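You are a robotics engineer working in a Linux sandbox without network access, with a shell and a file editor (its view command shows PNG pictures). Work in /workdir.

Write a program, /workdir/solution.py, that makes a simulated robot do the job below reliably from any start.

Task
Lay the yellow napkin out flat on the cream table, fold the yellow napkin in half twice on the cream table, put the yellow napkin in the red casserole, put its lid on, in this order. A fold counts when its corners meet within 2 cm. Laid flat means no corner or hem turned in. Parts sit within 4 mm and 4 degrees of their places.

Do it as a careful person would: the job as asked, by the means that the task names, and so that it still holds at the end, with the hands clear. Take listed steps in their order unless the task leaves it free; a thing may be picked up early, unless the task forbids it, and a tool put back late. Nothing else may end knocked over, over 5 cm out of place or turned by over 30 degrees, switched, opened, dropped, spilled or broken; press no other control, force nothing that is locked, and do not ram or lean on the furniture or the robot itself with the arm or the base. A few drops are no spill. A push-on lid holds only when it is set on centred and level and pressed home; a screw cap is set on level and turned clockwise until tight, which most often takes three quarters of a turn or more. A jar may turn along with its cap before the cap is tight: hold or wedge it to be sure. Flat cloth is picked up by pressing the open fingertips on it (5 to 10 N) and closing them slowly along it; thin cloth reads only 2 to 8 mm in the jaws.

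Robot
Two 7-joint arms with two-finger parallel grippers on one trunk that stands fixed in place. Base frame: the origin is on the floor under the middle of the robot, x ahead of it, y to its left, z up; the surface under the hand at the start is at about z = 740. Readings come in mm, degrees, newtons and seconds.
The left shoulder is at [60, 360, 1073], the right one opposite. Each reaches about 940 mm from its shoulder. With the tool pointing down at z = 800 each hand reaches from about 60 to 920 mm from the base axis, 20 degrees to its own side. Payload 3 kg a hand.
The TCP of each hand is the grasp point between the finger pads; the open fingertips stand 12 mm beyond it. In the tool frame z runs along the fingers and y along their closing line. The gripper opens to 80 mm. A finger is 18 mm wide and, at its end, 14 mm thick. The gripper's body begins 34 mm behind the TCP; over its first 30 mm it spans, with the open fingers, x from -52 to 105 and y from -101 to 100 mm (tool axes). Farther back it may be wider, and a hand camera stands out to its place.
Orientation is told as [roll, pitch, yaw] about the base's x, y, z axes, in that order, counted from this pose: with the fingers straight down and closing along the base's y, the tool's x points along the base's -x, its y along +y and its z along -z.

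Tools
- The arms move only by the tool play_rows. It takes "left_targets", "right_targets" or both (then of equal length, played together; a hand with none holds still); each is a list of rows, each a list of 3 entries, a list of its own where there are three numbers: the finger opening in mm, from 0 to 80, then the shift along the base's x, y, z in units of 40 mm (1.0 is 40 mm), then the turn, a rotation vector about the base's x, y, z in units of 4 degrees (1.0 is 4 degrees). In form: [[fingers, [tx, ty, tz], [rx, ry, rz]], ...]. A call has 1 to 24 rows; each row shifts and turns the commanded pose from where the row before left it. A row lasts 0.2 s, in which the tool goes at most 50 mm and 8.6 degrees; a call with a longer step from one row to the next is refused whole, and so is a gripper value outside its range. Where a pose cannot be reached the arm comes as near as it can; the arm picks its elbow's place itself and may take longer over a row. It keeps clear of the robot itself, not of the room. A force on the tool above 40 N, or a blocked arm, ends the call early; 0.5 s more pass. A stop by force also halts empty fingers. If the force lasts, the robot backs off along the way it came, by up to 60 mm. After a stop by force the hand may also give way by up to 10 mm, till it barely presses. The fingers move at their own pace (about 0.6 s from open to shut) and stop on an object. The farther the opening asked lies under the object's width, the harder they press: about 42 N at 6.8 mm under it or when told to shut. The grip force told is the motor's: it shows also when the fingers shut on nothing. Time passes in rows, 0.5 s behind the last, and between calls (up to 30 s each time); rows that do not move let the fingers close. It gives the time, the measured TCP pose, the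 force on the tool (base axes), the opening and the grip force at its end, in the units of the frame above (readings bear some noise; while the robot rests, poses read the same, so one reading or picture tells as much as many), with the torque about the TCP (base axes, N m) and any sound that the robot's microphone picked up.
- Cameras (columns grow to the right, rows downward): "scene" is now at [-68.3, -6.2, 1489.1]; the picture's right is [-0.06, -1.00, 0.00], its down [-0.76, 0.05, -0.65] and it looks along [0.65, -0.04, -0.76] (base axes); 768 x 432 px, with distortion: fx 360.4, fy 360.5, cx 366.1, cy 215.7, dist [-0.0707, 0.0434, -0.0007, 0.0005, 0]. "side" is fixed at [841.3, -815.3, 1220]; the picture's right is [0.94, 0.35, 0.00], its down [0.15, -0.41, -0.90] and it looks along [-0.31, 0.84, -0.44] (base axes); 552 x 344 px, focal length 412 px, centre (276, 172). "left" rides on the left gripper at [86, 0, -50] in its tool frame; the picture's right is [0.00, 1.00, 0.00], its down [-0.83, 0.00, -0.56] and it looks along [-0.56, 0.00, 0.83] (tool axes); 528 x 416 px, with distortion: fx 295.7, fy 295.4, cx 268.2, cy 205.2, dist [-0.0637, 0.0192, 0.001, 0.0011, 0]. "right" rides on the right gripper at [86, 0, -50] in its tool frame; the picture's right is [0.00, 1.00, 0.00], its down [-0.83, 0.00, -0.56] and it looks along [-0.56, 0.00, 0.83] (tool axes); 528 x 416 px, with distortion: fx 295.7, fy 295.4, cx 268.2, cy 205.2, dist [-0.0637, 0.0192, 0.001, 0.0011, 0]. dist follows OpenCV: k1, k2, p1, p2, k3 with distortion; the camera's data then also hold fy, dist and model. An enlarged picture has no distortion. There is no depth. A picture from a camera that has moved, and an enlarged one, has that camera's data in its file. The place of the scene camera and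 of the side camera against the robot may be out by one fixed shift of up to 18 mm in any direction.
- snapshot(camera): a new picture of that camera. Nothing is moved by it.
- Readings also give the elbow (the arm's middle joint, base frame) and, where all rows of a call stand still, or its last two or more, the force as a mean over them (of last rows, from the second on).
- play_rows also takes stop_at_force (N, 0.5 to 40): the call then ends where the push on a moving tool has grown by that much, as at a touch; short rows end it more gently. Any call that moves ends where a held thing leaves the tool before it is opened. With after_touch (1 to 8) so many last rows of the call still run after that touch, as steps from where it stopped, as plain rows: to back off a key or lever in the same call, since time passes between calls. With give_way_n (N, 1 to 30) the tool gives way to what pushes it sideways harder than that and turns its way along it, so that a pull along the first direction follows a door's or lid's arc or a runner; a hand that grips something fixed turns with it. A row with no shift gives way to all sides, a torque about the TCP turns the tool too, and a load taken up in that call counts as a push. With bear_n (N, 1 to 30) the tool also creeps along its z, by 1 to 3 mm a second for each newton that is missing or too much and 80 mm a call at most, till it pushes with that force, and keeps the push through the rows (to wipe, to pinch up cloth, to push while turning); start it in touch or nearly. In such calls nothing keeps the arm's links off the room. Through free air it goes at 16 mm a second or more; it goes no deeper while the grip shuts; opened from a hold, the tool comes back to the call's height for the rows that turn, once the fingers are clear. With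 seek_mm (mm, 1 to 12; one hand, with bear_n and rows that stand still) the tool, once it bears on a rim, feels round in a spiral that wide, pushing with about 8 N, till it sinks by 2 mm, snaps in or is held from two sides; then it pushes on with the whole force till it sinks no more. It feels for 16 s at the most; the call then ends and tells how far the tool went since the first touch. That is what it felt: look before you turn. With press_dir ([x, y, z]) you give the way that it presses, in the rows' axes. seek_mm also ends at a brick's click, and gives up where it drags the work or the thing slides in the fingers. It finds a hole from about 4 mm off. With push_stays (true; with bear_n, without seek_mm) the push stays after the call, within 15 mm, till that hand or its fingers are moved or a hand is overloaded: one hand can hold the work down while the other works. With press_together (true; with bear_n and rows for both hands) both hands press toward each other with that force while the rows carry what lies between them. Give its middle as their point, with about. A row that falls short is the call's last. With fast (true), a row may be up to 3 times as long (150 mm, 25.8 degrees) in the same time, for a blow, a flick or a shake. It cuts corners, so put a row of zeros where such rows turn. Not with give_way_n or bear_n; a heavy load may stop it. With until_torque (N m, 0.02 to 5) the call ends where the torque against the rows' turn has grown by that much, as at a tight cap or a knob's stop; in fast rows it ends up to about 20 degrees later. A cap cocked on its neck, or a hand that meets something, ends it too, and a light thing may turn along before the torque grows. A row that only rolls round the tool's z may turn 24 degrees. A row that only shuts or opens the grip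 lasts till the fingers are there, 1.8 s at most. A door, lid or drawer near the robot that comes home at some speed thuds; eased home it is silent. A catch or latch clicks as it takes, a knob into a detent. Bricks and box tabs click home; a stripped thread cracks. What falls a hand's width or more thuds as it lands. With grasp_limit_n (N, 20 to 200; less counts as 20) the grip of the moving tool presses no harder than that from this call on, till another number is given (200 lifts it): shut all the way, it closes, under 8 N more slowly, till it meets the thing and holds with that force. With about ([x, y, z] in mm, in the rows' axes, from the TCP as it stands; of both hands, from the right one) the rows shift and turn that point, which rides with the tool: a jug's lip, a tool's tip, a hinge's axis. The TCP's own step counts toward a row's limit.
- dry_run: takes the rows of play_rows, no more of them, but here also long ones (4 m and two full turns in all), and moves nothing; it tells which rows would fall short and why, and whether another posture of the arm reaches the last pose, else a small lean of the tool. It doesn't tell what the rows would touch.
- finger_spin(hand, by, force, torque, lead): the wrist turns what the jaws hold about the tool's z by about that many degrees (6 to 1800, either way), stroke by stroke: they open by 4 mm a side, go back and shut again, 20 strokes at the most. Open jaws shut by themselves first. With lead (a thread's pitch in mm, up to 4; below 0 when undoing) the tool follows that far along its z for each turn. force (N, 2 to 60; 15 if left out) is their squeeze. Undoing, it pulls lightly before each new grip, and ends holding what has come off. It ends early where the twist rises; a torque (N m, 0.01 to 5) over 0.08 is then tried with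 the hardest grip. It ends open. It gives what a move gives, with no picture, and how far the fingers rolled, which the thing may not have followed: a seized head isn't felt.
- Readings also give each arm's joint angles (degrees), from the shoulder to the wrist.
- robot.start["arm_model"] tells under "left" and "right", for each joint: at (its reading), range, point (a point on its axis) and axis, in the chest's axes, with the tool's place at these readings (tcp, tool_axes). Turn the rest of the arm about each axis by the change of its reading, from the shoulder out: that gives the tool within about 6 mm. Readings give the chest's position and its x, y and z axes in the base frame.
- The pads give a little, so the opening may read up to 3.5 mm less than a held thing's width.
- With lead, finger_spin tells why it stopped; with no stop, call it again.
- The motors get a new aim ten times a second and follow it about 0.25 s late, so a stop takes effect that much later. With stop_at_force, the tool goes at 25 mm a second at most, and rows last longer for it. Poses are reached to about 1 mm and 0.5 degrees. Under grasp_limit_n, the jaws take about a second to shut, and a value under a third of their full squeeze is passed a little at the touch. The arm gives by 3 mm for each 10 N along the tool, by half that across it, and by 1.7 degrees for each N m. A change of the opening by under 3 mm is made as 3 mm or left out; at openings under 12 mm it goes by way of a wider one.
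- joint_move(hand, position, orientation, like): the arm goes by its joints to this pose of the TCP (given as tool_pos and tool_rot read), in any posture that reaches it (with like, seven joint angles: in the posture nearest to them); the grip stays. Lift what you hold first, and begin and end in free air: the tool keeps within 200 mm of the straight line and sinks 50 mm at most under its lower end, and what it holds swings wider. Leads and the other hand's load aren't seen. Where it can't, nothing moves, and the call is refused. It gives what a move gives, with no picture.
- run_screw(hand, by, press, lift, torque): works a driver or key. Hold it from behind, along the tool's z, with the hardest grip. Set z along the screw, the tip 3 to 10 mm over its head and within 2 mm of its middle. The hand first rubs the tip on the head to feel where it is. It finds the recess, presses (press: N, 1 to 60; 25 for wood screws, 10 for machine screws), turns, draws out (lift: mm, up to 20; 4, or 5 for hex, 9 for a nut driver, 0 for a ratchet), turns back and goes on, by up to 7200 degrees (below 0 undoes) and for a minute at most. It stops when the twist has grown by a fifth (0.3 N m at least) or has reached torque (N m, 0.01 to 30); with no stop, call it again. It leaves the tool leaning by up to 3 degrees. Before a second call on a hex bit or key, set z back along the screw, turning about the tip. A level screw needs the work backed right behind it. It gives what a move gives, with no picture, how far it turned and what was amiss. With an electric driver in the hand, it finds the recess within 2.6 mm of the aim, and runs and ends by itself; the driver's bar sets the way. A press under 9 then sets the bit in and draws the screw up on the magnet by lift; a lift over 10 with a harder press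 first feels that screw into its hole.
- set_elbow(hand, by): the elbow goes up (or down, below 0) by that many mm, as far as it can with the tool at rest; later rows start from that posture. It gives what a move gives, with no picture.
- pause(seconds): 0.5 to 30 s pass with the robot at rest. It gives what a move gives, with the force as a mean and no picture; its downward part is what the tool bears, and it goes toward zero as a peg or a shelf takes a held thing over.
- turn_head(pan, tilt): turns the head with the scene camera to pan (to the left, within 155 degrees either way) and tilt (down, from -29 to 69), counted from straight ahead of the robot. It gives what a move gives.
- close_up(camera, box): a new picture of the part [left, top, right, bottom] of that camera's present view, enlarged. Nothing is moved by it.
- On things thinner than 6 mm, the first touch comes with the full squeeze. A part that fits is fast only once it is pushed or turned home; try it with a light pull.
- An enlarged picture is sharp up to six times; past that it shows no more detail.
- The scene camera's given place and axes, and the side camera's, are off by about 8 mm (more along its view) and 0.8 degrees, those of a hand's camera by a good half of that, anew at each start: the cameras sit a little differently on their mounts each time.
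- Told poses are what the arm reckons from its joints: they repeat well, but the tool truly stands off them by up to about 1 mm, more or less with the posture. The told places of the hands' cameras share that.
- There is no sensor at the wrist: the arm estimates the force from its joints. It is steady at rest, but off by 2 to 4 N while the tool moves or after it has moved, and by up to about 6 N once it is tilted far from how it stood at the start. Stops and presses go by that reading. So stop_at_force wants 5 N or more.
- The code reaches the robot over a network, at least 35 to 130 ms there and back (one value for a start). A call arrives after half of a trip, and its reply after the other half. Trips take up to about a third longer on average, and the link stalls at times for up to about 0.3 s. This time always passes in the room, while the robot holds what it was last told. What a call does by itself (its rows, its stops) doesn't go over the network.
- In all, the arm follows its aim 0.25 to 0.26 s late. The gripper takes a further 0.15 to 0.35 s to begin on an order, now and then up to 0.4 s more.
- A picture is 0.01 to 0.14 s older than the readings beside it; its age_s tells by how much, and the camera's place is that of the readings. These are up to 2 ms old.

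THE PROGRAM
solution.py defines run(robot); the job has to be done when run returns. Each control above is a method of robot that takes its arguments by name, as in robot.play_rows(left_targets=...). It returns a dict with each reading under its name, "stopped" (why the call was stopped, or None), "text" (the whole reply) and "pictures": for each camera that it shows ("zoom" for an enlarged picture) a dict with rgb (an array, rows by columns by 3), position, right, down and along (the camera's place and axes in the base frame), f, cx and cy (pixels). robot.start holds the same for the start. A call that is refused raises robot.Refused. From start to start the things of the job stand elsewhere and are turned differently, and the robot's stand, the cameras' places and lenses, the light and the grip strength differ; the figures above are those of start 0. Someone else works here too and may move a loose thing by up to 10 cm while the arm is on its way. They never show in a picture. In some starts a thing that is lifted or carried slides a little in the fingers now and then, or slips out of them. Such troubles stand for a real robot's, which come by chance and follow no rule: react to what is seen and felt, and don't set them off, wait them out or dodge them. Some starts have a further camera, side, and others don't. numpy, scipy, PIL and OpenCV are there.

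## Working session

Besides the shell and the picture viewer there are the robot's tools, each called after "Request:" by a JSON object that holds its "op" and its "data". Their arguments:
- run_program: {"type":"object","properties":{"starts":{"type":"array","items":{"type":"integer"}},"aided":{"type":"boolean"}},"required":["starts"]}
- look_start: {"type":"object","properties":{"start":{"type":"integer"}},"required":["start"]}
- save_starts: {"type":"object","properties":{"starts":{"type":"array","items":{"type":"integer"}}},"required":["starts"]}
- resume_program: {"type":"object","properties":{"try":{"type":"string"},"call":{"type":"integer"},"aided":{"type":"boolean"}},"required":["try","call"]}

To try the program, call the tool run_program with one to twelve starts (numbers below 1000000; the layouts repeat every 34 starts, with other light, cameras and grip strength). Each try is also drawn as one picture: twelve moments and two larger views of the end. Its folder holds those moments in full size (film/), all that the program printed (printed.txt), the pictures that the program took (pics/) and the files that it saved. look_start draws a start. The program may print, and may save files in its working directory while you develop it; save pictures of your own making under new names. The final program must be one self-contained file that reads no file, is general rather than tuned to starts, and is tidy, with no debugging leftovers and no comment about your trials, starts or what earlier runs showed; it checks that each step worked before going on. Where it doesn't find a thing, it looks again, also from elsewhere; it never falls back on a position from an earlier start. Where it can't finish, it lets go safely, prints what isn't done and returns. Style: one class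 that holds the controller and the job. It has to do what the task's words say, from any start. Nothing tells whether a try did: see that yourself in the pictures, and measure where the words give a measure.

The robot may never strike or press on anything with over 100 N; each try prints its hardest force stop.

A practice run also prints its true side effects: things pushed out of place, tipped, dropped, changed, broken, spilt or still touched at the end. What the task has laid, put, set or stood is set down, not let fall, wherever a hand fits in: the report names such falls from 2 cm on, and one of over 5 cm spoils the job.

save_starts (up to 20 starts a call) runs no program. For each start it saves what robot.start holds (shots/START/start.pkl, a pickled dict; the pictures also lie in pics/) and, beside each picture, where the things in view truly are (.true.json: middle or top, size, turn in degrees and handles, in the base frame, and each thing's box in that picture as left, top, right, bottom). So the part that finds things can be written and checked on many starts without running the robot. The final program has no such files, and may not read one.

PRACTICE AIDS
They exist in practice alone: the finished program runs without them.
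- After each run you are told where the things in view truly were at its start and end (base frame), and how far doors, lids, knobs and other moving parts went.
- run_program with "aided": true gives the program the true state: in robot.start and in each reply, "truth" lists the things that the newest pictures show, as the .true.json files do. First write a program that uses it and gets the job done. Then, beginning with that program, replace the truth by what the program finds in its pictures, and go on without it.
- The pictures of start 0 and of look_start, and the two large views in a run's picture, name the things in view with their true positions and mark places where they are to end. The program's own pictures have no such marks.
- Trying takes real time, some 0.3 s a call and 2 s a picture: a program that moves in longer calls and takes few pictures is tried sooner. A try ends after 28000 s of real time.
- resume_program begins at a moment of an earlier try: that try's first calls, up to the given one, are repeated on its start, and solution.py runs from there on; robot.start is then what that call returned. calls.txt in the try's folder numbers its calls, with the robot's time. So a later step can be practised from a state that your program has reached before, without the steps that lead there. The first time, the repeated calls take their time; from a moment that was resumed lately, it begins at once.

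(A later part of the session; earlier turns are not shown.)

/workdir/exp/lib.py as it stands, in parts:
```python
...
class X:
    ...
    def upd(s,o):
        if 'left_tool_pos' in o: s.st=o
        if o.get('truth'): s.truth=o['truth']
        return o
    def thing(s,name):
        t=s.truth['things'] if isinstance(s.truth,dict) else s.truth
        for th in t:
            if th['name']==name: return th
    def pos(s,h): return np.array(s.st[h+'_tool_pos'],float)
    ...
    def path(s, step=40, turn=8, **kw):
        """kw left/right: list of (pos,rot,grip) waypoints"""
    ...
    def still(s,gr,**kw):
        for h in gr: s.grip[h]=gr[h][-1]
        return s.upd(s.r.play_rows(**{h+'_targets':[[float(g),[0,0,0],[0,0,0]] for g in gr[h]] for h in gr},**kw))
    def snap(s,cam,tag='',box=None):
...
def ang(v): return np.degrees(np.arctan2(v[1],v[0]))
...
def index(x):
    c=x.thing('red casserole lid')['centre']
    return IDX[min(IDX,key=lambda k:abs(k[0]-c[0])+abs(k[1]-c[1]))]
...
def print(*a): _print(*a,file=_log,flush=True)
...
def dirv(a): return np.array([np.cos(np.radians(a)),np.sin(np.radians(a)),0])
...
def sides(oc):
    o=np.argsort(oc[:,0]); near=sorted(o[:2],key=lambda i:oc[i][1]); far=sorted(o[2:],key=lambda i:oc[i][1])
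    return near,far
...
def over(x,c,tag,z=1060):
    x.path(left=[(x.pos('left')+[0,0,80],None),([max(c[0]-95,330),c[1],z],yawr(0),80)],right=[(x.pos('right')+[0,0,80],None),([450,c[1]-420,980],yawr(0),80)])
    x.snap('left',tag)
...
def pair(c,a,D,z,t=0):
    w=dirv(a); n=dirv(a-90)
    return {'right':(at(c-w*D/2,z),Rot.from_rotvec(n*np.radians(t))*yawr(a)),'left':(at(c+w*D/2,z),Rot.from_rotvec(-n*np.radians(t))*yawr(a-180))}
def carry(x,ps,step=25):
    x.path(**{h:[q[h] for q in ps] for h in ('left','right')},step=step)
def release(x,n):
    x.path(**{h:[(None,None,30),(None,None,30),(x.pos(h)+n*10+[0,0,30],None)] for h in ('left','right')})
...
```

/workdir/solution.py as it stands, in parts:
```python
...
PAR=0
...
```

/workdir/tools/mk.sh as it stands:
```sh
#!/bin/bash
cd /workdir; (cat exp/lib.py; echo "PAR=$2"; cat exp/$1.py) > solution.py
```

View /workdir/view/m0.png

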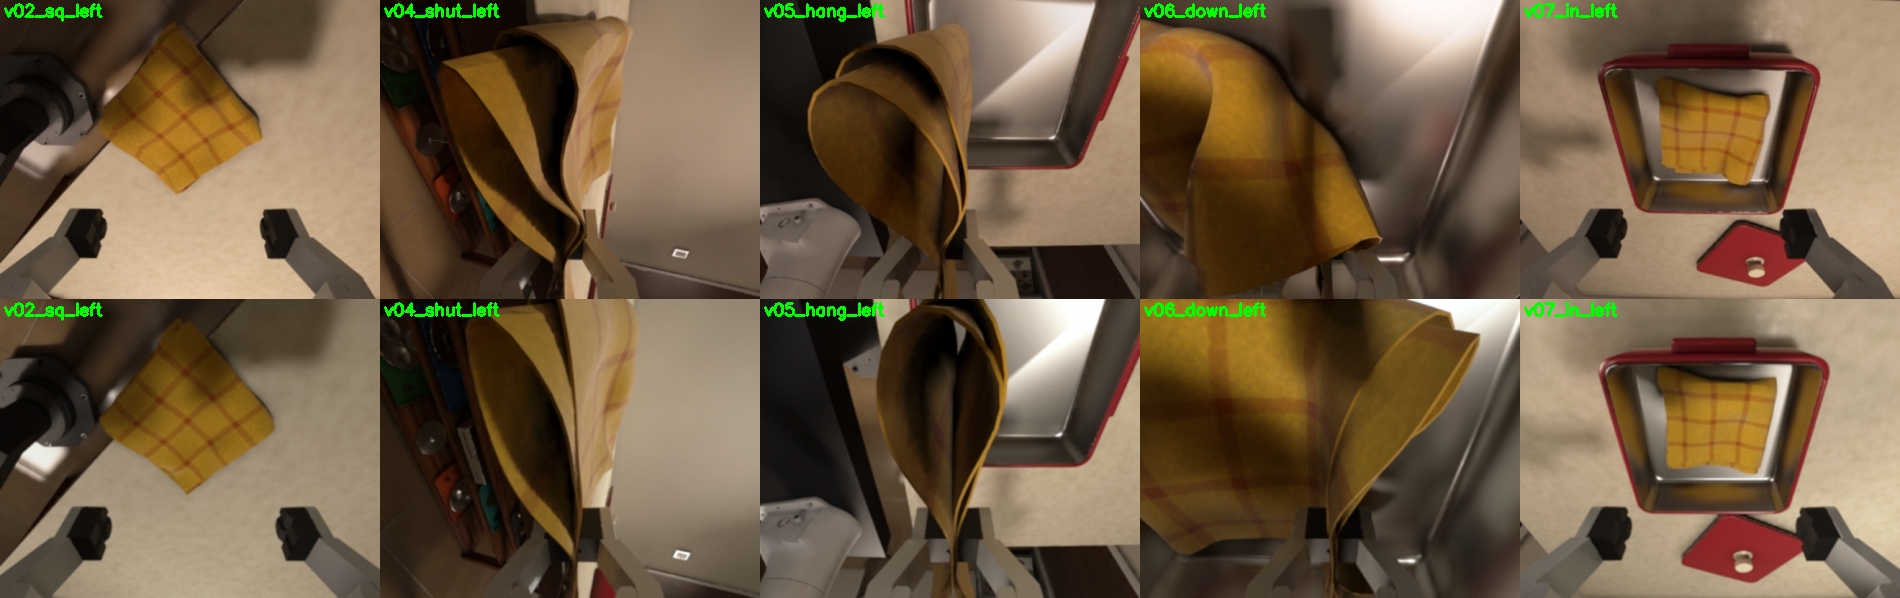

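```bash
cd /workdir; cat > exp/e27.py <<'EOF'
def run(robot):
    x=X(robot); x.snap('left','s'); C=np.array(x.thing('red casserole')['centre']); strokes,inset,f,zc,off=PAR; print(PAR)
    oc=x.oc(); near,far=sides(oc)
    A=(oc[near[0]]+oc[far[0]])/2; B=(oc[near[1]]+oc[far[1]])/2; a=ang(B-A); c=(A+B)/2+dirv(a-90)*off; D=np.linalg.norm((B-A)[:2])-2*inset
    def bal(tag):
        x.snap('right',tag); oc=x.oc(); print(tag,'balance',[round(np.linalg.norm((oc[j]-x.pos(h))[:2])-np.linalg.norm((oc[i]-x.pos(h))[:2])) for i,j,h in zip(near,far,('right','left'))],x.st['right_finger_gap'],x.st['left_finger_gap'])
    x.path(**{h:[(p,R,strokes[0][0])] for h,(p,R) in pair(c,a,D,860).items()}); carry(x,[pair(c,a,D,770)])
    B_=lambda rows,**k: x.still({'left':rows,'right':rows},**k)
    for i,(g0,g1) in enumerate(strokes):
        if i: carry(x,[pair(c,a,D,764)],step=10); B_([g0]*3)
        carry(x,[pair(c,a,D,756)]); B_([g0]*3,bear_n=f)
        o=B_(list(range(g0-6,max(g1,11),-6))+[g1,g1],bear_n=f)
        if o['stopped']: print('STOP')
    if g1: bal('hump'); carry(x,[pair(c,a,D,zc)],step=5); B_([g1,g1,0,0,0])
    bal('shut')
    a2=30; c2=np.array([470,C[1]+295,0]); n=dirv(a2+90); e=c2+n*60
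    carry(x,[pair(c,a,D,850),pair(c,a,D,935),pair(e-n*155,a2,D,935)]); x.upd(x.r.pause(seconds=1)); x.snap('right','hang'); oc=x.oc(); print('hang dz',[round(oc[i][2]-oc[j][2]) for i,j in zip(near,far)])
    carry(x,[pair(e-n*125,a2,D,897),pair(e-n*25,a2,D,787),pair(e,a2,D,762)])
    release(x,n); over(x,c2,'fold1'); oc=x.oc(); print('gaps along,across',[(round((oc[i]-oc[j])@dirv(a2)),round((oc[i]-oc[j])@n)) for i,j in zip(near,far)])
EOF
cat > exp/e28.py <<'EOF'
V=[([(56,0)],25,6,0,0),([(80,0)],25,6,0,0),([(80,60),(70,0)],25,6,0,0),([(80,30)],25,6,760,0)]
def run(robot):
    global PAR
    x=X(robot); k=index(x); C=np.array(x.thing('red casserole')['centre'])
EOF
tools/mk.sh e27 "([(80,60),(70,0)],25,6,0,0)"; for k in 0 4 9 17; do grep "flat\|gaps" runs/019_start$k/log.txt; grep -n "snapshot" runs/019_start$k/calls.txt | head -4 | tr '\n' ' '; echo; done
```

```text
  snap 3 flat left [[330, 188, 741], [619, 189, 741], [622, 465, 741], [326, 476, 741]] top 757.0 open 0.95
gaps along,across [(-5, 27), (5, 10)]
8:8 15.1 s snapshot 15:15 32.2 s snapshot 35:35 67.1 s snapshot 52:52 104.0 s snapshot 
  snap 3 flat left [[325, 194, 741], [616, 188, 741], [617, 470, 741], [330, 484, 741]] top 749.0 open 0.96
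gaps along,across [(-10, 20), (1, 0)]
8:8 15.0 s snapshot 15:15 32.6 s snapshot 30:30 66.3 s snapshot 42:42 94.6 s snapshot 
  snap 3 flat left [[331, 207, 741], [617, 187, 741], [627, 476, 741], [336, 489, 754]] top 754.0 open 0.97
gaps along,across [(3, 7), (5, 3)]
8:8 15.6 s snapshot 15:15 33.5 s snapshot 30:30 64.6 s snapshot 42:42 94.5 s snapshot 
  snap 3 flat left [[329, 204, 741], [619, 190, 741], [627, 478, 741], [338, 491, 743]] top 752.0 open 0.99
gaps along,across [(-2, 3), (2, 33)]
8:8 14.5 s snapshot 15:15 35.8 s snapshot 30:30 64.9 s snapshot 47:47 107.2 s snapshot 
```

```bash
cd /workdir; ls; ls exp tools; cat exp/lib.py
```

```text
exp
pics
runs
shots
solution.py
start0
tools
view
exp:
e1.py
e10.py
e11.py
e12.py
e13.py
e14.py
e15.py
e16.py
e17.py
e18.py
e19.py
e2.py
e20.py
e21.py
e22.py
e23.py
e24.py
e25.py
e26.py
e27.py
e28.py
e3.py
e4.py
e5.py
e6.py
e7.py
e8.py
e9.py
lib.py

tools:
cell.py
geo.py
mk.sh
mont.py
orth.py
rep.sh
rv.sh
import numpy as np, cv2, pickle, time
from scipy.spatial.transform import Rotation as Rot, Slerp
np.set_printoptions(precision=1, suppress=True, linewidth=200)
def rpy(r,p,y): return Rot.from_euler('xyz',[r,p,y],degrees=True)
def yawr(y): return rpy(0,0,y)
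class X:
    def __init__(s, robot):
        s.r=robot; s.st=robot.start; s.truth=robot.start.get('truth'); s.n=0
        s.grip={h:min(80,round(s.st[h+'_finger_gap'])) for h in ('left','right')}
        for h in s.grip:
            if s.st[h+'_grasp_force']>5: s.grip[h]=0
            if s.grip[h]>78: s.grip[h]=80
    def upd(s,o):
        if 'left_tool_pos' in o: s.st=o
        if o.get('truth'): s.truth=o['truth']
        return o
    def thing(s,name):
        t=s.truth['things'] if isinstance(s.truth,dict) else s.truth
        for th in t:
            if th['name']==name: return th
    def pos(s,h): return np.array(s.st[h+'_tool_pos'],float)
    def rot(s,h): return rpy(*s.st[h+'_tool_rot'])
    def show(s,tag,h=None):
        for k in ([h] if h else ['left','right']):
            print(tag,k[0],round(s.st['t']),s.pos(k).round().astype(int).tolist(),'F',np.round(s.st[k+'_force']).astype(int).tolist(),'gap',s.st[k+'_finger_gap'],round(s.st[k+'_grasp_force']),(s.st['stopped'] or '')[:70])
    def path(s, step=40, turn=8, **kw):
        """kw left/right: list of (pos,rot,grip) waypoints"""
        W={h:kw.pop(h) for h in ('left','right') if h in kw}
        rows={h:[] for h in W}
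        cur={h:(s.pos(h),s.rot(h)) for h in W}
        for i in range(len(next(iter(W.values())))):
            seg={}
            for h in W:
                p,R,g=(tuple(W[h][i])+(None,None))[:3]
                p=cur[h][0] if p is None else np.array(p,float); R=cur[h][1] if R is None else R
                if g is not None: s.grip[h]=g
                seg[h]=(p-cur[h][0],np.degrees((R*cur[h][1].inv()).as_rotvec()))
                cur[h]=(p,R)
            n=max(1,int(np.ceil(max(max(np.linalg.norm(d)/step,np.linalg.norm(w)/turn) for d,w in seg.values())-1e-6)))
            for h,(d,w) in seg.items():
                rows[h]+=[[float(s.grip[h]),(d/n/40).tolist(),(w/n/4).tolist()]]*n
        N=len(next(iter(rows.values())))
        for a in range(0,N,24):
            o=s.upd(s.r.play_rows(**{h+'_targets':rows[h][a:a+24] for h in rows},**kw))
            if o['stopped']: print('STOP',o['stopped']); break
            extra=[l for l in o['text'].split('\n') if not l.startswith(('t:','left_','right_','chest','head','left joints','right joints','stops so far'))]
            if extra: print('NOTE',extra[0][:200])
        return o
    def go(s,h,p=None,R=None,g=None,**kw): return s.path(**{h:[(p,R,g)]},**kw)
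    def still(s,gr,**kw):
        for h in gr: s.grip[h]=gr[h][-1]
        return s.upd(s.r.play_rows(**{h+'_targets':[[float(g),[0,0,0],[0,0,0]] for g in gr[h]] for h in gr},**kw))
    def snap(s,cam,tag='',box=None):
        o=s.r.snapshot(camera=cam) if box is None else s.r.close_up(camera=cam,box=box)
        s.upd(o)
        p=list(o['pictures'].values())[0]
        s.n+=1
        cv2.imwrite(f'v{s.n:02d}_{tag}_{cam}.png',np.ascontiguousarray(p['rgb'][...,::-1]))
        pickle.dump((p,s.truth),open(f'v{s.n:02d}_{tag}_{cam}.pkl','wb'))
        n=s.thing('yellow napkin') if s.truth else None
        if n: print('  snap',s.n,tag,cam,np.array(n['own_corners']).astype(int).tolist(),'top',n['top_z'],'open',n['lies_open'])
        return p
    def oc(s): return np.array(s.thing('yellow napkin')['own_corners'],float)
    def pinch(s,h,p,yaw,gap=40,f=7,R=None,zs=757,steps=None):
        R=yawr(yaw) if R is None else R
        s.path(**{h:[([p[0],p[1],max(800,min(s.pos(h)[2],850))],R,gap),([p[0],p[1],zs+12],R,gap)]})
        s.go(h,[p[0],p[1],zs],R)
        s.still({h:[gap]*3},bear_n=f); s.show('bear',h)
        s.still({h:steps or [gap*.66,gap*.33,0,0]},bear_n=f); s.show('closed',h)
    def look(s,h,c,tag,z=1020):
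        s.path(**{h:[(s.pos(h)+[0,0,60],None,80),([c[0]-130,c[1],z],yawr(0),80)]})
        return s.snap(h,tag)
def unit(v):
    v=np.array([v[0],v[1],0.]); return v/np.linalg.norm(v)
def ang(v): return np.degrees(np.arctan2(v[1],v[0]))
def wrap(a,m=180,c=0): return (a-c+m/2)%m-m/2+c
def at(p,z): return np.array([p[0],p[1],z],float)
IDX= {(736, 67): 0, (775, 61): 1, (730, 27): 2, (771, -47): 3, (742, 46): 4, (789, -56): 5, (753, 4): 6, (786, -94): 7, (722, 110): 8, (769, 87): 9, (713, 100): 10, (733, 42): 11, (721, 108): 12, (763, -71): 13, (731, -25): 14, (795, 36): 15, (738, 91): 16, (733, 17): 17, (707, 17): 18, (795, 153): 19, (751, 80): 20, (719, 99): 21, (819, 113): 22, (707, 50): 23, (715, 78): 24, (765, 23): 25, (793, 101): 26, (784, -72): 27, (724, 94): 28, (738, -52): 29, (747, 3): 30, (755, 93): 31, (732, 89): 32, (738, 7): 33}
def index(x):
    c=x.thing('red casserole lid')['centre']
    return IDX[min(IDX,key=lambda k:abs(k[0]-c[0])+abs(k[1]-c[1]))]
_log=open('log.txt','w')
_print=print
def print(*a): _print(*a,file=_log,flush=True)
def fwd(yaw,pitch=-80): return rpy(0,pitch,yaw)
SH={'left':np.array([60,360,1073.]),'right':np.array([60,-360,1073.])}
def wd(h,p,R):
    z=R.apply([0,0,-1]); v=SH[h]-(np.array(p,float)-207*z); a=v@z
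    return np.hypot(np.linalg.norm(v-a*z)-88,a)
def lean(h,p,R,axis=None):
    o=unit(np.array(p,float)-SH[h]); ax=np.array([o[1],-o[0],0])
    if axis is not None: ax=axis*np.sign(axis@ax)
    for t in range(0,46):
        Q=Rot.from_rotvec(np.radians(t)*ax)*R
        if wd(h,p,Q)<706: break
    return Q
def W(h,p,R,g=None): return (p,lean(h,p,R),g)
def dirv(a): return np.array([np.cos(np.radians(a)),np.sin(np.radians(a)),0])
def spreadc(oc): return round(max(np.linalg.norm(a-b) for a in oc for b in oc))
def sides(oc):
    o=np.argsort(oc[:,0]); near=sorted(o[:2],key=lambda i:oc[i][1]); far=sorted(o[2:],key=lambda i:oc[i][1])
    return near,far
class Fail(Exception): pass
def pinch2(x,P,gap=52,f=7,tries=3,slow=0,both=True,z0=757,need=0.8):
    x.path(**{h:[(at(p,max(800,min(x.pos(h)[2],860))),R,gap),(at(p,z0+12),R,gap)] for h,(p,R) in P.items()})
    for t in range(tries):
        x.path(**{h:[(at(p,z0),R,gap)] for h,(p,R) in P.items()})
        for H in ([list(P)] if both else [[h] for h in P]):
            x.still({h:[gap]*3 for h in H},bear_n=f)
            x.still({h:(list(range(gap-slow,11,-slow)) if slow else [])+[0,0] for h in H},bear_n=f)
            for h in H: x.show('closed',h)
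        x.path(**{h:[(at(p,z0+11),R)] for h,(p,R) in P.items()},step=15)
        P={h:v for h,v in P.items() if x.st[h+'_finger_gap']<need}
        if not P: return True
        gap=min(80,gap+7); f+=2; slow=6
        x.path(**{h:[(at(p,775),R,gap),(None,R,gap)] for h,(p,R) in P.items()})
    raise Fail('pinch')
def over(x,c,tag,z=1060):
    x.path(left=[(x.pos('left')+[0,0,80],None),([max(c[0]-95,330),c[1],z],yawr(0),80)],right=[(x.pos('right')+[0,0,80],None),([450,c[1]-420,980],yawr(0),80)])
    x.snap('left',tag)
def unpinch(x,out,gaps,pull,f=5):
    x.path(**{h:[(at(x.pos(h),756),None)] for h in out})
    x.still({h:[0]*3 for h in out},bear_n=f); x.show('pressed')
    x.path(**{h:[(x.pos(h)+out[h]*gaps[h]/2*k/4,None,gaps[h]*k/4) for k in (1,2,3,4)]+[(x.pos(h)+out[h]*gaps[h]/2+pull[h],None)] for h in out},step=8,bear_n=f); x.show('opened')
def pair(c,a,D,z,t=0):
    w=dirv(a); n=dirv(a-90)
    return {'right':(at(c-w*D/2,z),Rot.from_rotvec(n*np.radians(t))*yawr(a)),'left':(at(c+w*D/2,z),Rot.from_rotvec(-n*np.radians(t))*yawr(a-180))}
def carry(x,ps,step=25):
    x.path(**{h:[q[h] for q in ps] for h in ('left','right')},step=step)
def release(x,n):
    x.path(**{h:[(None,None,30),(None,None,30),(x.pos(h)+n*10+[0,0,30],None)] for h in ('left','right')})
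def grab_tip(x,h):
    s=1 if h=='left' else -1; o='right' if h=='left' else 'left'
    x.upd(x.r.pause(seconds=1.0)); x.snap(h,'hang')
    oc=x.oc(); tip=oc[np.argmin(oc[:,2])]; L=np.linalg.norm(tip-x.pos(o)); print('L',round(L))
    R=fwd(-90*s); a=R.apply([0,0,-1]); g=tip+[0,0,22]+a*4
    x.path(**{h:[(g-a*80,R,80),(g,R,80)]},step=30)
    x.still({h:[0,0]}); x.show('grab',h)
    return L,g
def taut(x,d=40,f=6,back=2):
    w=x.pos('left')-x.pos('right'); w/=np.linalg.norm(w)
    x.go('left',x.pos('left')+w*d,step=5,stop_at_force=f)
    x.go('left',x.pos('left')-w*back); x.show('taut','left')
    return np.linalg.norm(x.pos('left')-x.pos('right'))

def laydown(x,x1,s,hang,Rr,Rl,y0,D,step=30):
    P=[(-hang-30,hang+40),(-hang+10,hang+8),(-hang+45,hang-22),(-35,42),(0,14)]
    way=[(x1+s*a,752+b) for a,b in P]
    x.path(left=[([way[0][0],y0+D,way[0][1]],Rl)],right=[W('right',[way[0][0],y0,way[0][1]],Rr)],step=20)
    x.path(left=[([a,y0+D,b],Rl) for a,b in way[1:]],right=[W('right',[a,y0,b],Rr) for a,b in way[1:]],step=step)

def triangle(x,C):
    oc=x.oc(); d=unit(oc[3]-oc[1]); e=np.array([-d[1],d[0],0]); h='right'
    p=oc[1]+d*33+e*4
    pinch2(x,{h:(p,yawr(ang(d)-90))},gap=36,f=7)
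    x.path(right=[(at(p,800),None),([520,-250,1150],None),([520,-60,1310],yawr(0))],
       left=[(None,None),([540,300,1050],yawr(-90)),([540,160,980],fwd(-90))],step=40)
    for t in range(3):
        L,g=grab_tip(x,'left')
        D=L-22; y0=C[1]+235; x0=C[0]-80
        P=[(x0+275,1060),(x0+265,1010),(x0+190,940),(x0+50,790),(x0,764)]
        x.path(left=[([500,g[1]+150,1030],fwd(-90,-45)),([480,D/2+40,1100],yawr(-90))]+[([a,y0+D,b],None) for a,b in P],
               right=[([500,-90,1220],None),([480,-D/2+40,1100],yawr(0))]+[W('right',[a,y0,b],yawr(0)) for a,b in P],step=35)
        x.still({'left':[36]*2})
        x.path(left=[(x.pos('left')+[0,0,100],None),([x0+20,y0+D/2+60,1000],yawr(0),80)])
        x.snap('left','tri')
        if x.oc()[:,0].max()>x0+150: return
        x.path(right=[([400,y0-60,1150],None),([520,-60,1310],yawr(0))],left=[([500,y0+D/2+60,1050],yawr(-90)),([540,260,980],fwd(-90))]); x.go('left',[540,160,980])
def spread(x,C,pull=30):
    oc=x.oc(); i=0 if oc[0][0]>oc[2][0] else 2
    e=unit(oc[i]-oc[1]); n=np.array([e[1],-e[0],0])
    p=oc[i]-e*20-n*40
    pinch2(x,{'left':(p,yawr(ang(e)-180))},gap=54,f=6)
    y0=C[1]+240; x1=540; D=215; Rl=yawr(-90); Rr=yawr(45)
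    x.path(left=[(at(p,850),None),([400,y0+D,1050],Rl)],right=[(x.pos('right')+[0,0,90],None),W('right',[400,y0,1050],Rr)],step=30)
    taut(x,50); D=x.pos('left')[1]-x.pos('right')[1]
    laydown(x,x1,1,245,Rr,Rl,y0,D)
    unpinch(x,{'left':dirv(0),'right':dirv(-45)},{'left':52,'right':36},{'left':np.array([pull,0,0]),'right':np.array([pull+8,-2,0])})
    over(x,[x1-70,y0+D/2],'flat')
def midfold(x,C,a2=30,inset=25):
    oc=x.oc(); near,far=sides(oc)
    A=(oc[near[0]]+oc[far[0]])/2; B=(oc[near[1]]+oc[far[1]])/2; a=ang(B-A); c=(A+B)/2; D=np.linalg.norm((B-A)[:2])-2*inset
    pinch2(x,pair(c,a,D,0),gap=54,f=6)
    c2=np.array([470,C[1]+295,0]); n=dirv(a2+90); e=c2+n*60
    carry(x,[pair(c,a,D,850),pair(c,a,D,935),pair(e-n*155,a2,D,935)]); x.upd(x.r.pause(seconds=1)); x.snap('scene','hangf1',box=[150,120,390,320])
    carry(x,[pair(e-n*125,a2,D,897),pair(e-n*25,a2,D,787),pair(e,a2,D,762)])
    release(x,n); over(x,c2,'fold1'); oc=x.oc(); print('gaps along,across',[(round((oc[i]-oc[j])@dirv(a2)),round((oc[i]-oc[j])@n)) for i,j in zip(near,far)])
    return near,far,n
def fold2(x,C,near,far,n,tilt=12,D=104,gap=76,f=7):
    oc=x.oc(); A=(oc[near[0]]+oc[far[0]])/2; B=(oc[near[1]]+oc[far[1]])/2; a=ang(B-A)+90; n=dirv(a)
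    inner=max((oc[near].mean(0)-(A+B)/2)@n,(oc[far].mean(0)-(A+B)/2)@n)
    c=(A+B)/2+n*(inner+20+D/2)
    x.path(**{h:[(p,R,gap)] for h,(p,R) in pair(c,a,D+70,880,tilt).items()})
    carry(x,[pair(c,a,D,800,tilt)])
    pinch2(x,pair(c,a,D,0,tilt),gap=gap,f=f,slow=6,z0=760)
    c3=np.array([490,C[1]+280,0]); n=dirv(0); e=c3+n*45
    carry(x,[pair(c,a,D,850,tilt),pair(c,a,D,935,tilt),pair(e-n*145,90,D,930,tilt)]); x.upd(x.r.pause(seconds=1)); x.show('hang'); x.snap('scene','hangf2',box=[150,120,390,320])
    carry(x,[pair(e-n*115,90,D,885,tilt),pair(e-n*25,90,D,789,tilt),pair(e,90,D,765,tilt)])
    release(x,n); carry(x,[pair(e+n*10,90,D+100,850,tilt)]); over(x,c3,'fold2',1000); print('spread',spreadc(x.oc()))
    return c3
def stow(x,C,c3,tilt=12,D=104,gap=60):
    n=dirv(0); edge=x.oc()[:,0].mean()+143; pin=np.array([edge-42,c3[1],0]); c=pin+n*gap/2
    x.path(**{h:[(p,R,gap)] for h,(p,R) in pair(c,90,D+70,880,tilt).items()})
    carry(x,[pair(c,90,D,800,tilt),pair(c,90,D,762,tilt)])
    x.still({'left':[gap]*3,'right':[gap]*3},bear_n=5); x.show('bear')
    G=list(range(gap-6,11,-6))+[0,0]
    x.path(**{h:[(x.pos(h)-n*(gap-g)/2,None,g) for g in G] for h in ('left','right')},bear_n=5); x.show('closed')
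    e=C+n*28
    carry(x,[pair(pin,90,D,800,tilt),pair(pin-n*60,90,D,880,tilt),pair(pin-n*60,90,D,970,tilt),pair(e-n*100,90,D,970,tilt)]); x.upd(x.r.pause(seconds=1)); x.show('hang'); x.snap('scene','hangc',box=[250,120,490,320])
    carry(x,[pair(e-n*100,90,D,895,tilt),pair(e-n*85,90,D,872,tilt),pair(e-n*15,90,D,803,tilt),pair(e,90,D,794,tilt)]); x.show('down')
    x.path(**{h:[(None,None,26),(None,None,26),(x.pos(h)+n*35+[0,0,5],None),(x.pos(h)+n*35+[0,0,70],None)] for h in ('left','right')},step=15)
    carry(x,[pair(e,90,D+150,900,tilt)]); over(x,C,'in',1000); print('spread',spreadc(x.oc()))
def frame(x):
    oc=x.oc(); best=min(([(0,1),(3,2)],[(0,3),(1,2)]),key=lambda q:sum(np.linalg.norm(oc[i]-oc[j]) for i,j in q))
    A,B=sorted([(oc[i]+oc[j])/2 for i,j in best],key=lambda p:p[0]); a=ang(B-A)+90; n=dirv(a); m=(A+B)/2
    inner=max(((oc[best[0][k]]+oc[best[1][k]])/2-m)@n for k in (0,1))
    return at(m+n*inner,0),a
def rel(x,m,a,tag,cam='left',pic=True):
    import io
    global _log
    keep=_log; _log=io.StringIO(); x.snap(cam,tag); _log=keep
    M=np.array([dirv(a-90),dirv(a),[0,0,1]]); print(tag,((x.oc()-at(m,741))@M.T).round().astype(int).tolist(),'top',x.thing('yellow napkin')['top_z'],'gap',x.st['left_finger_gap'],x.st['right_finger_gap'],'N',round(x.st['left_grasp_force']),round(x.st['right_grasp_force']),'z',x.pos('left')[2],x.pos('right')[2])
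def scoop(az,tilt,side):
    return Rot.from_rotvec(np.radians(tilt)*dirv(az-90))*yawr(az+side*90)
def slide(x,p,yaw,way,f=4,gap=80,step=20):
    h='left'; x.path(left=[(at(p,max(800,min(x.pos(h)[2],900))),yawr(yaw),gap),(at(p,770),None),(at(p,758),None)])
    x.still({h:[gap]*3},bear_n=f); z=x.pos(h)[2]
    for q,y in way:
        x.path(left=[(at(q,x.pos(h)[2]),yawr(y))],step=step,turn=4,bear_n=f); x.show('slid',h)
    x.go(h,at(x.pos(h),800))
def top(x,c,tag,z=1000,yaw=0):
    x.path(left=[(x.pos('left')+[0,0,40],None),(at(c,z)-dirv(yaw)*(z-740)*.3,yawr(yaw),80)]); return x.snap('left',tag)
def take(x,xe,y,tilt,side=-1,gap=56,tag=None):
    R=scoop(0,tilt,side); z=R.apply([0,0,-1]); u=np.array([-z[2],0,z[0]])
    tcp=lambda tip,g: np.array(tip)-z*12+u*g/2
    lo=[xe-9,y,712]; hi=[xe-9,y,742]
    x.path(left=[([xe+90,y,900],yawr(side*90),gap),(tcp([xe-40,y,790],gap),R),(tcp([xe-55,y,712],gap),R),(tcp(lo,gap),R)],step=30)
    if tag: tag('in')
    x.path(left=[(tcp(hi,gap),R)],step=8)
    if tag: tag('up')
    x.path(left=[(tcp(hi,g),R,g) for g in list(range(gap-8,12,-8))+[0,0,0]],step=30)
    if tag: tag('shut')
def stow2(x,C,v=55,over_=33,Y=680):
    xe=C[0]-160; oc=x.oc(); Q=oc.mean(0); c=Q+[-62,62,0]; O=np.array([xe,Y,0])
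    slide(x,c,0,[([xe+150,Y,0],-45),([xe+110,Y,0],-90),([xe-over_+62,Y,0],-90)],gap=50)
    top(x,[xe+60,Y],'sq',900,yaw=-45); rel(x,O,90,'e_'); Q=x.oc().mean(0)
    take(x,xe,Q[1]+v,75,tag=lambda t: rel(x,O,90,t) if t=='shut' else 0); g=x.pos('left')
    x.path(left=[(g+[30,0,60],scoop(0,55,-1)),([xe+110,g[1],900],scoop(0,15,-1)),([470,500,980],yawr(-90)),([C[0]-70,C[1]-8,980],None)],step=25)
    x.upd(x.r.pause(seconds=1)); rel(x,C,90,'hang'); y=C[1]-66+v
    x.path(left=[([C[0]-72,y,885],None),([C[0]-66,y,868],None),([C[0]-35,y,842],None),([C[0]+5,y,802],None),([C[0]+28,y,785],None)],step=15); rel(x,C,90,'down')
    x.path(left=[(None,None,16),(None,None,16),([C[0]+62,y,785],None),([C[0]+62,y,850],None)],step=12)
    top(x,C,'in',960); rel(x,C,90,'end'); print('spread',spreadc(x.oc()))
```

```bash
cd /workdir; for f in exp/e25.py exp/e26.py exp/e27.py exp/e28.py tools/mk.sh tools/rv.sh tools/rep.sh tools/geo.py tools/orth.py tools/mont.py; do echo "=== $f"; cat $f; done; ls runs | tail -30
```

```text
=== exp/e25.py
def run(robot):
    x=X(robot); x.snap('left','s'); m,a=frame(x); n=dirv(a); C=np.array(x.thing('red casserole')['centre']); xe=C[0]-160
    v,over_,tilt,t2,zr=PAR; print(PAR); rel(x,m,a,'start','left'); Y=620
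    x.go('right',[450,-200,1000])
    slide(x,m+n*60,a-180,[([480,Y+60,0],-90),([xe-over_+145,Y+60,0],-90)])
    top(x,[xe+120,Y+60],'e_',yaw=-45); O=np.array([xe,Y,0])
    oc=x.oc(); near=np.argsort(oc[:,0])[:2]; far=np.argsort(oc[:,0])[2:]; B=oc[near].mean(0)
    take(x,xe,B[1]+v,tilt,tag=lambda t: rel(x,O,90,t)); g=x.pos('left')
    F=x.oc()[far].mean(0); x0=xe-5; x1=F[0]-(over_-5)-8; xf=(x0+x1)/2; L=(x1-x0)/2
    way=[]
    for k in range(1,9):
        t=np.pi*k/8; R=scoop(0,tilt-(tilt+t2)*k/8,-1)
        way.append((np.array([xf-L*np.cos(t),g[1]+(F[1]-B[1])*k/8,742+(zr-742)*k/8+L*.8*np.sin(t)])-12*R.apply([0,0,-1]),R))
    x.path(left=way[:4],step=20); rel(x,O,90,'mid')
    x.path(left=way[4:],step=20); rel(x,O,90,'down')
    x.path(left=[(None,None,16),(None,None,16),(x.pos('left')+[40,0,5],None),(x.pos('left')+[45,0,60],None)],step=12)
    top(x,[xf+70,Y+60],'fold2',900,yaw=-45); rel(x,O,90,'end'); print('spread',spreadc(x.oc()))
=== exp/e26.py
def run(robot):
    x=X(robot); x.snap('left','s'); C=np.array(x.thing('red casserole')['centre']); stow2(x,C)
=== exp/e27.py
def run(robot):
    x=X(robot); x.snap('left','s'); C=np.array(x.thing('red casserole')['centre']); strokes,inset,f,zc,off=PAR; print(PAR)
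    oc=x.oc(); near,far=sides(oc)
    A=(oc[near[0]]+oc[far[0]])/2; B=(oc[near[1]]+oc[far[1]])/2; a=ang(B-A); c=(A+B)/2+dirv(a-90)*off; D=np.linalg.norm((B-A)[:2])-2*inset
    def bal(tag):
        x.snap('right',tag); oc=x.oc(); print(tag,'balance',[round(np.linalg.norm((oc[j]-x.pos(h))[:2])-np.linalg.norm((oc[i]-x.pos(h))[:2])) for i,j,h in zip(near,far,('right','left'))],x.st['right_finger_gap'],x.st['left_finger_gap'])
    x.path(**{h:[(p,R,strokes[0][0])] for h,(p,R) in pair(c,a,D,860).items()}); carry(x,[pair(c,a,D,770)])
    B_=lambda rows,**k: x.still({'left':rows,'right':rows},**k)
    for i,(g0,g1) in enumerate(strokes):
        if i: carry(x,[pair(c,a,D,764)],step=10); B_([g0]*3)
        carry(x,[pair(c,a,D,756)]); B_([g0]*3,bear_n=f)
        o=B_(list(range(g0-6,max(g1,11),-6))+[g1,g1],bear_n=f)
        if o['stopped']: print('STOP')
    if g1: bal('hump'); carry(x,[pair(c,a,D,zc)],step=5); B_([g1,g1,0,0,0])
    bal('shut')
    a2=30; c2=np.array([470,C[1]+295,0]); n=dirv(a2+90); e=c2+n*60
    carry(x,[pair(c,a,D,850),pair(c,a,D,935),pair(e-n*155,a2,D,935)]); x.upd(x.r.pause(seconds=1)); x.snap('right','hang'); oc=x.oc(); print('hang dz',[round(oc[i][2]-oc[j][2]) for i,j in zip(near,far)])
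    carry(x,[pair(e-n*125,a2,D,897),pair(e-n*25,a2,D,787),pair(e,a2,D,762)])
    release(x,n); over(x,c2,'fold1'); oc=x.oc(); print('gaps along,across',[(round((oc[i]-oc[j])@dirv(a2)),round((oc[i]-oc[j])@n)) for i,j in zip(near,far)])
=== exp/e28.py
V=[([(56,0)],25,6,0,0),([(80,0)],25,6,0,0),([(80,60),(70,0)],25,6,0,0),([(80,30)],25,6,760,0)]
def run(robot):
    global PAR
    x=X(robot); k=index(x); C=np.array(x.thing('red casserole')['centre'])
=== tools/mk.sh
#!/bin/bash
cd /workdir; (cat exp/lib.py; echo "PAR=$2"; cat exp/$1.py) > solution.py
=== tools/rv.sh
#!/bin/bash
# rv.sh COLS WIDTH runs... : logs and hand pictures
C=$1; W=$2; shift 2
for r in "$@"; do cat runs/${r}_start*/log.txt | grep -v "^  snap" | cut -c1-190; done
python3 tools/mont.py view/m0.png $C $W $(for r in "$@"; do ls runs/${r}_start*/v*.png | grep -v "_s_\|_start_\|_end_\|_e__"; done)
=== tools/rep.sh
#!/bin/bash
# rep.sh RUN FROMPATTERN COLS tags...
R=$1; PAT=$2; COLS=$3; shift 3
for d in $(ls -d runs/${R}_start* | sort -V); do echo == ${d#*_}; grep -A200 "$PAT" $d/log.txt | grep -v "scene\|^opened\|as was asked\|^pressed\|^wall" | uniq | cut -c1-150; done
python3 tools/orth.py view/m0.png $COLS $(for t in "$@"; do for d in $(ls -d runs/${R}_start* | sort -V); do ls $d/*_${t}_left.pkl; done; done 2>/dev/null)
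=== tools/geo.py
import numpy as np, cv2
def project(p, X):
    X=np.asarray(X,float); d=X-np.asarray(p['position'])
    z=d@np.asarray(p['along']); x=d@np.asarray(p['right'])/z; y=d@np.asarray(p['down'])/z
    if p.get('dist') is not None:
        k1,k2,p1,p2,k3=p['dist']; r2=x*x+y*y; r=1+k1*r2+k2*r2**2+k3*r2**3
        x,y=x*r+2*p1*x*y+p2*(r2+2*x*x), y*r+p1*(r2+2*y*y)+2*p2*x*y
    return np.stack([p['cx']+p['f']*x,p['cy']+p.get('fy',p['f'])*y],-1)
def ortho(p,c,half=250,res=1.0,z=742):
    n=int(2*half/res)
    g=(np.arange(n)-n/2)*res
    X=np.zeros((n,n,3)); X[...,0]=c[0]-g[:,None]; X[...,1]=c[1]-g[None,:]; X[...,2]=z
    uv=project(p,X).astype(np.float32)
    return cv2.remap(np.ascontiguousarray(p['rgb'][...,::-1]),uv[...,0],uv[...,1],cv2.INTER_CUBIC)
=== tools/orth.py
import sys,pickle; sys.path.insert(0,'/workdir/tools')
from mont import *; from geo import *
def view(f,half=260,res=1.3):
    p,t=pickle.load(open(f,'rb'))
    t=t['things'] if isinstance(t,dict) else t
    n=[th for th in t if 'napkin' in th['name']][0]
    c=np.array(n['centre']); im=ortho(p,c,half,res)
    for i,q in enumerate(n['own_corners']):
        u=(int((half-(q[1]-c[1]))/res),int((half-(q[0]-c[0]))/res)); cv2.circle(im,u,3,(255,0,0),1); cv2.putText(im,str(i),u,0,0.5,(255,0,0),1)
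    return im
if __name__=='__main__':
    fs=sys.argv[3:]
    cv2.imwrite(sys.argv[1],mont([view(f) for f in fs],int(sys.argv[2]),min(400,1800//int(sys.argv[2])),[f.split('/')[-2][4:]+' '+f.split('/')[-1][:-4] for f in fs]))
=== tools/mont.py
import sys, cv2, numpy as np
def mont(ims, cols, w=None, labels=None):
    if w is None: w=ims[0].shape[1]
    out=[]
    for i,im in enumerate(ims):
        h=int(round(im.shape[0]*w/im.shape[1]))
        im=cv2.resize(im,(w,h),interpolation=cv2.INTER_AREA).copy()
        if labels: cv2.putText(im,str(labels[i]),(4,16),0,0.55,(0,255,0),2)
        out.append(im)
    H=max(o.shape[0] for o in out)
    out=[np.vstack([o,np.zeros((H-o.shape[0],w,3),np.uint8)]) for o in out]
    while len(out)%cols: out.append(np.zeros((H,w,3),np.uint8))
    return np.vstack([np.hstack(out[i:i+cols]) for i in range(0,len(out),cols)])
if __name__=='__main__':
    o,cols,w=sys.argv[1],int(sys.argv[2]),int(sys.argv[3])
    fs=sys.argv[4:]
    cv2.imwrite(o,mont([cv2.imread(f) for f in fs],cols,w,[f.split('/')[-1][:-4] for f in fs]))
016_start9
017_start9
018_start9
019_start0
019_start17
019_start2
019_start4
019_start6
019_start9
020_start9
021_start9
022_start9
023_start9
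024_start9
025_start9
026_start9
027_start4
028_start17
029_start9
030_start4
031_start9
032_start4
033_start9
034_start4
035_start0
036_start9
037_start9
038_start4
039_start9
040_start4
```

```bash
cd /workdir; cat > exp/e28.py <<'EOF'
def run(robot):
    x=X(robot); x.snap('left','s'); C=np.array(x.thing('red casserole')['centre'])
    B_=lambda rows,**k: x.still({'left':rows,'right':rows},**k)
    for (g0,inset,f,off,slow) in PAR:
        oc=x.oc(); near,far=sides(oc)
        A=(oc[near[0]]+oc[far[0]])/2; B=(oc[near[1]]+oc[far[1]])/2; a=ang(B-A); c=(A+B)/2+dirv(a-90)*off; D=np.linalg.norm((B-A)[:2])-2*inset
        ln=[round(np.linalg.norm(oc[i]-oc[j])) for i,j in zip(near,far)]
        x.path(**{h:[(p,R,g0)] for h,(p,R) in pair(c,a,D,max(770,min(860,x.pos('left')[2]))).items()}); carry(x,[pair(c,a,D,770)])
        carry(x,[pair(c,a,D,756)]); B_([g0]*3,bear_n=f)
        o=B_((list(range(g0-slow,11,-slow)) if slow else [])+[0,0],bear_n=f)
        if o['stopped']: print('STOP')
        carry(x,[pair(c,a,D,762)],step=10)
        x.snap('right','shut%d'%g0); oc=x.oc()
        print((g0,inset,f,off,slow),'len',ln,'->',[round(np.linalg.norm(oc[i]-oc[j])) for i,j in zip(near,far)],'balance',[round(np.linalg.norm((oc[j]-x.pos(h))[:2])-np.linalg.norm((oc[i]-x.pos(h))[:2])) for i,j,h in zip(near,far,('right','left'))],x.st['right_finger_gap'],x.st['left_finger_gap'])
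        carry(x,[pair(c,a,D,756)]); B_([0]*3,bear_n=5); B_([20,40,60,80,80],bear_n=5)
        carry(x,[pair(c,a,D,775)]); x.snap('left','e_')
EOF
tools/mk.sh e28 "[(56,25,6,0,0),(56,25,6,0,0),(50,25,6,0,0),(62,25,6,0,6),(44,25,6,0,6),(80,25,6,0,6),(72,25,6,0,0),(56,12,6,0,0)]"
```

```text
(no output)
```

Request:
{"op": "resume_program", "data": {"try": "019_start9", "call": 30, "aided": true}}

```text
start 9: the program ran to its end; ended at 226 s after 97 calls; force stops 1, the hardest at 40 N; side effects: none; picture: runs/041_start9/film.png
truly, at the start (base frame, mm): yellow napkin middle [649.0, -285.0, 746.0], its own corners [[574.0, -272.0, 741.0], [458.0, -346.0, 743.0], [669.0, -223.0, 750.0], [851.0, -261.0, 750.0]], 53% lying open; cream table top [647.0, 345.0, 740.0], turned -90.0 degrees; hot box top [415.0, -20.0, 748.0], turned -90.0 degrees; red casserole lid middle [769.0, 87.0, 763.0], turned 63.0 degrees; red casserole middle [415.0, -20.0, 775.0], turned -90.0 degrees
truly, at the end (base frame, mm): yellow napkin middle [467.0, 344.0, 742.0], its own corners [[365.0, 164.0, 741.0], [626.0, 238.0, 741.0], [567.0, 520.0, 741.0], [294.0, 440.0, 750.0]], 95% lying open; cream table top [647.0, 345.0, 740.0], turned -90.0 degrees; hot box top [415.0, -20.0, 748.0], turned -90.0 degrees; red casserole lid middle [769.0, 87.0, 763.0], turned 63.0 degrees; red casserole middle [415.0, -20.0, 775.0], turned -90.0 degrees
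```

```bash
cd /workdir; tools/rv.sh 4 400 041
```

```text
(56, 25, 6, 0, 0) len [287, 292] -> [244, 249] balance [3, 2] 2.1 1.9
(56, 25, 6, 0, 0) len [248, 290] -> [195, 250] balance [3, -1] 2.1 2.1
(50, 25, 6, 0, 0) len [269, 293] -> [197, 252] balance [19, 1] 2.3 1.9
(62, 25, 6, 0, 6) len [275, 294] -> [217, 252] balance [21, 0] 2.1 1.9
(44, 25, 6, 0, 6) len [288, 293] -> [249, 253] balance [0, 0] 2.1 1.9
(80, 25, 6, 0, 6) len [254, 293] -> [186, 214] balance [13, 4] 3.4 2.3
(72, 25, 6, 0, 0) len [248, 291] -> [255, 212] balance [-1, 0] 2.1 2.1
STOP
(56, 12, 6, 0, 0) len [258, 284] -> [248, 222] balance [34, -26] 2.1 2.1
```

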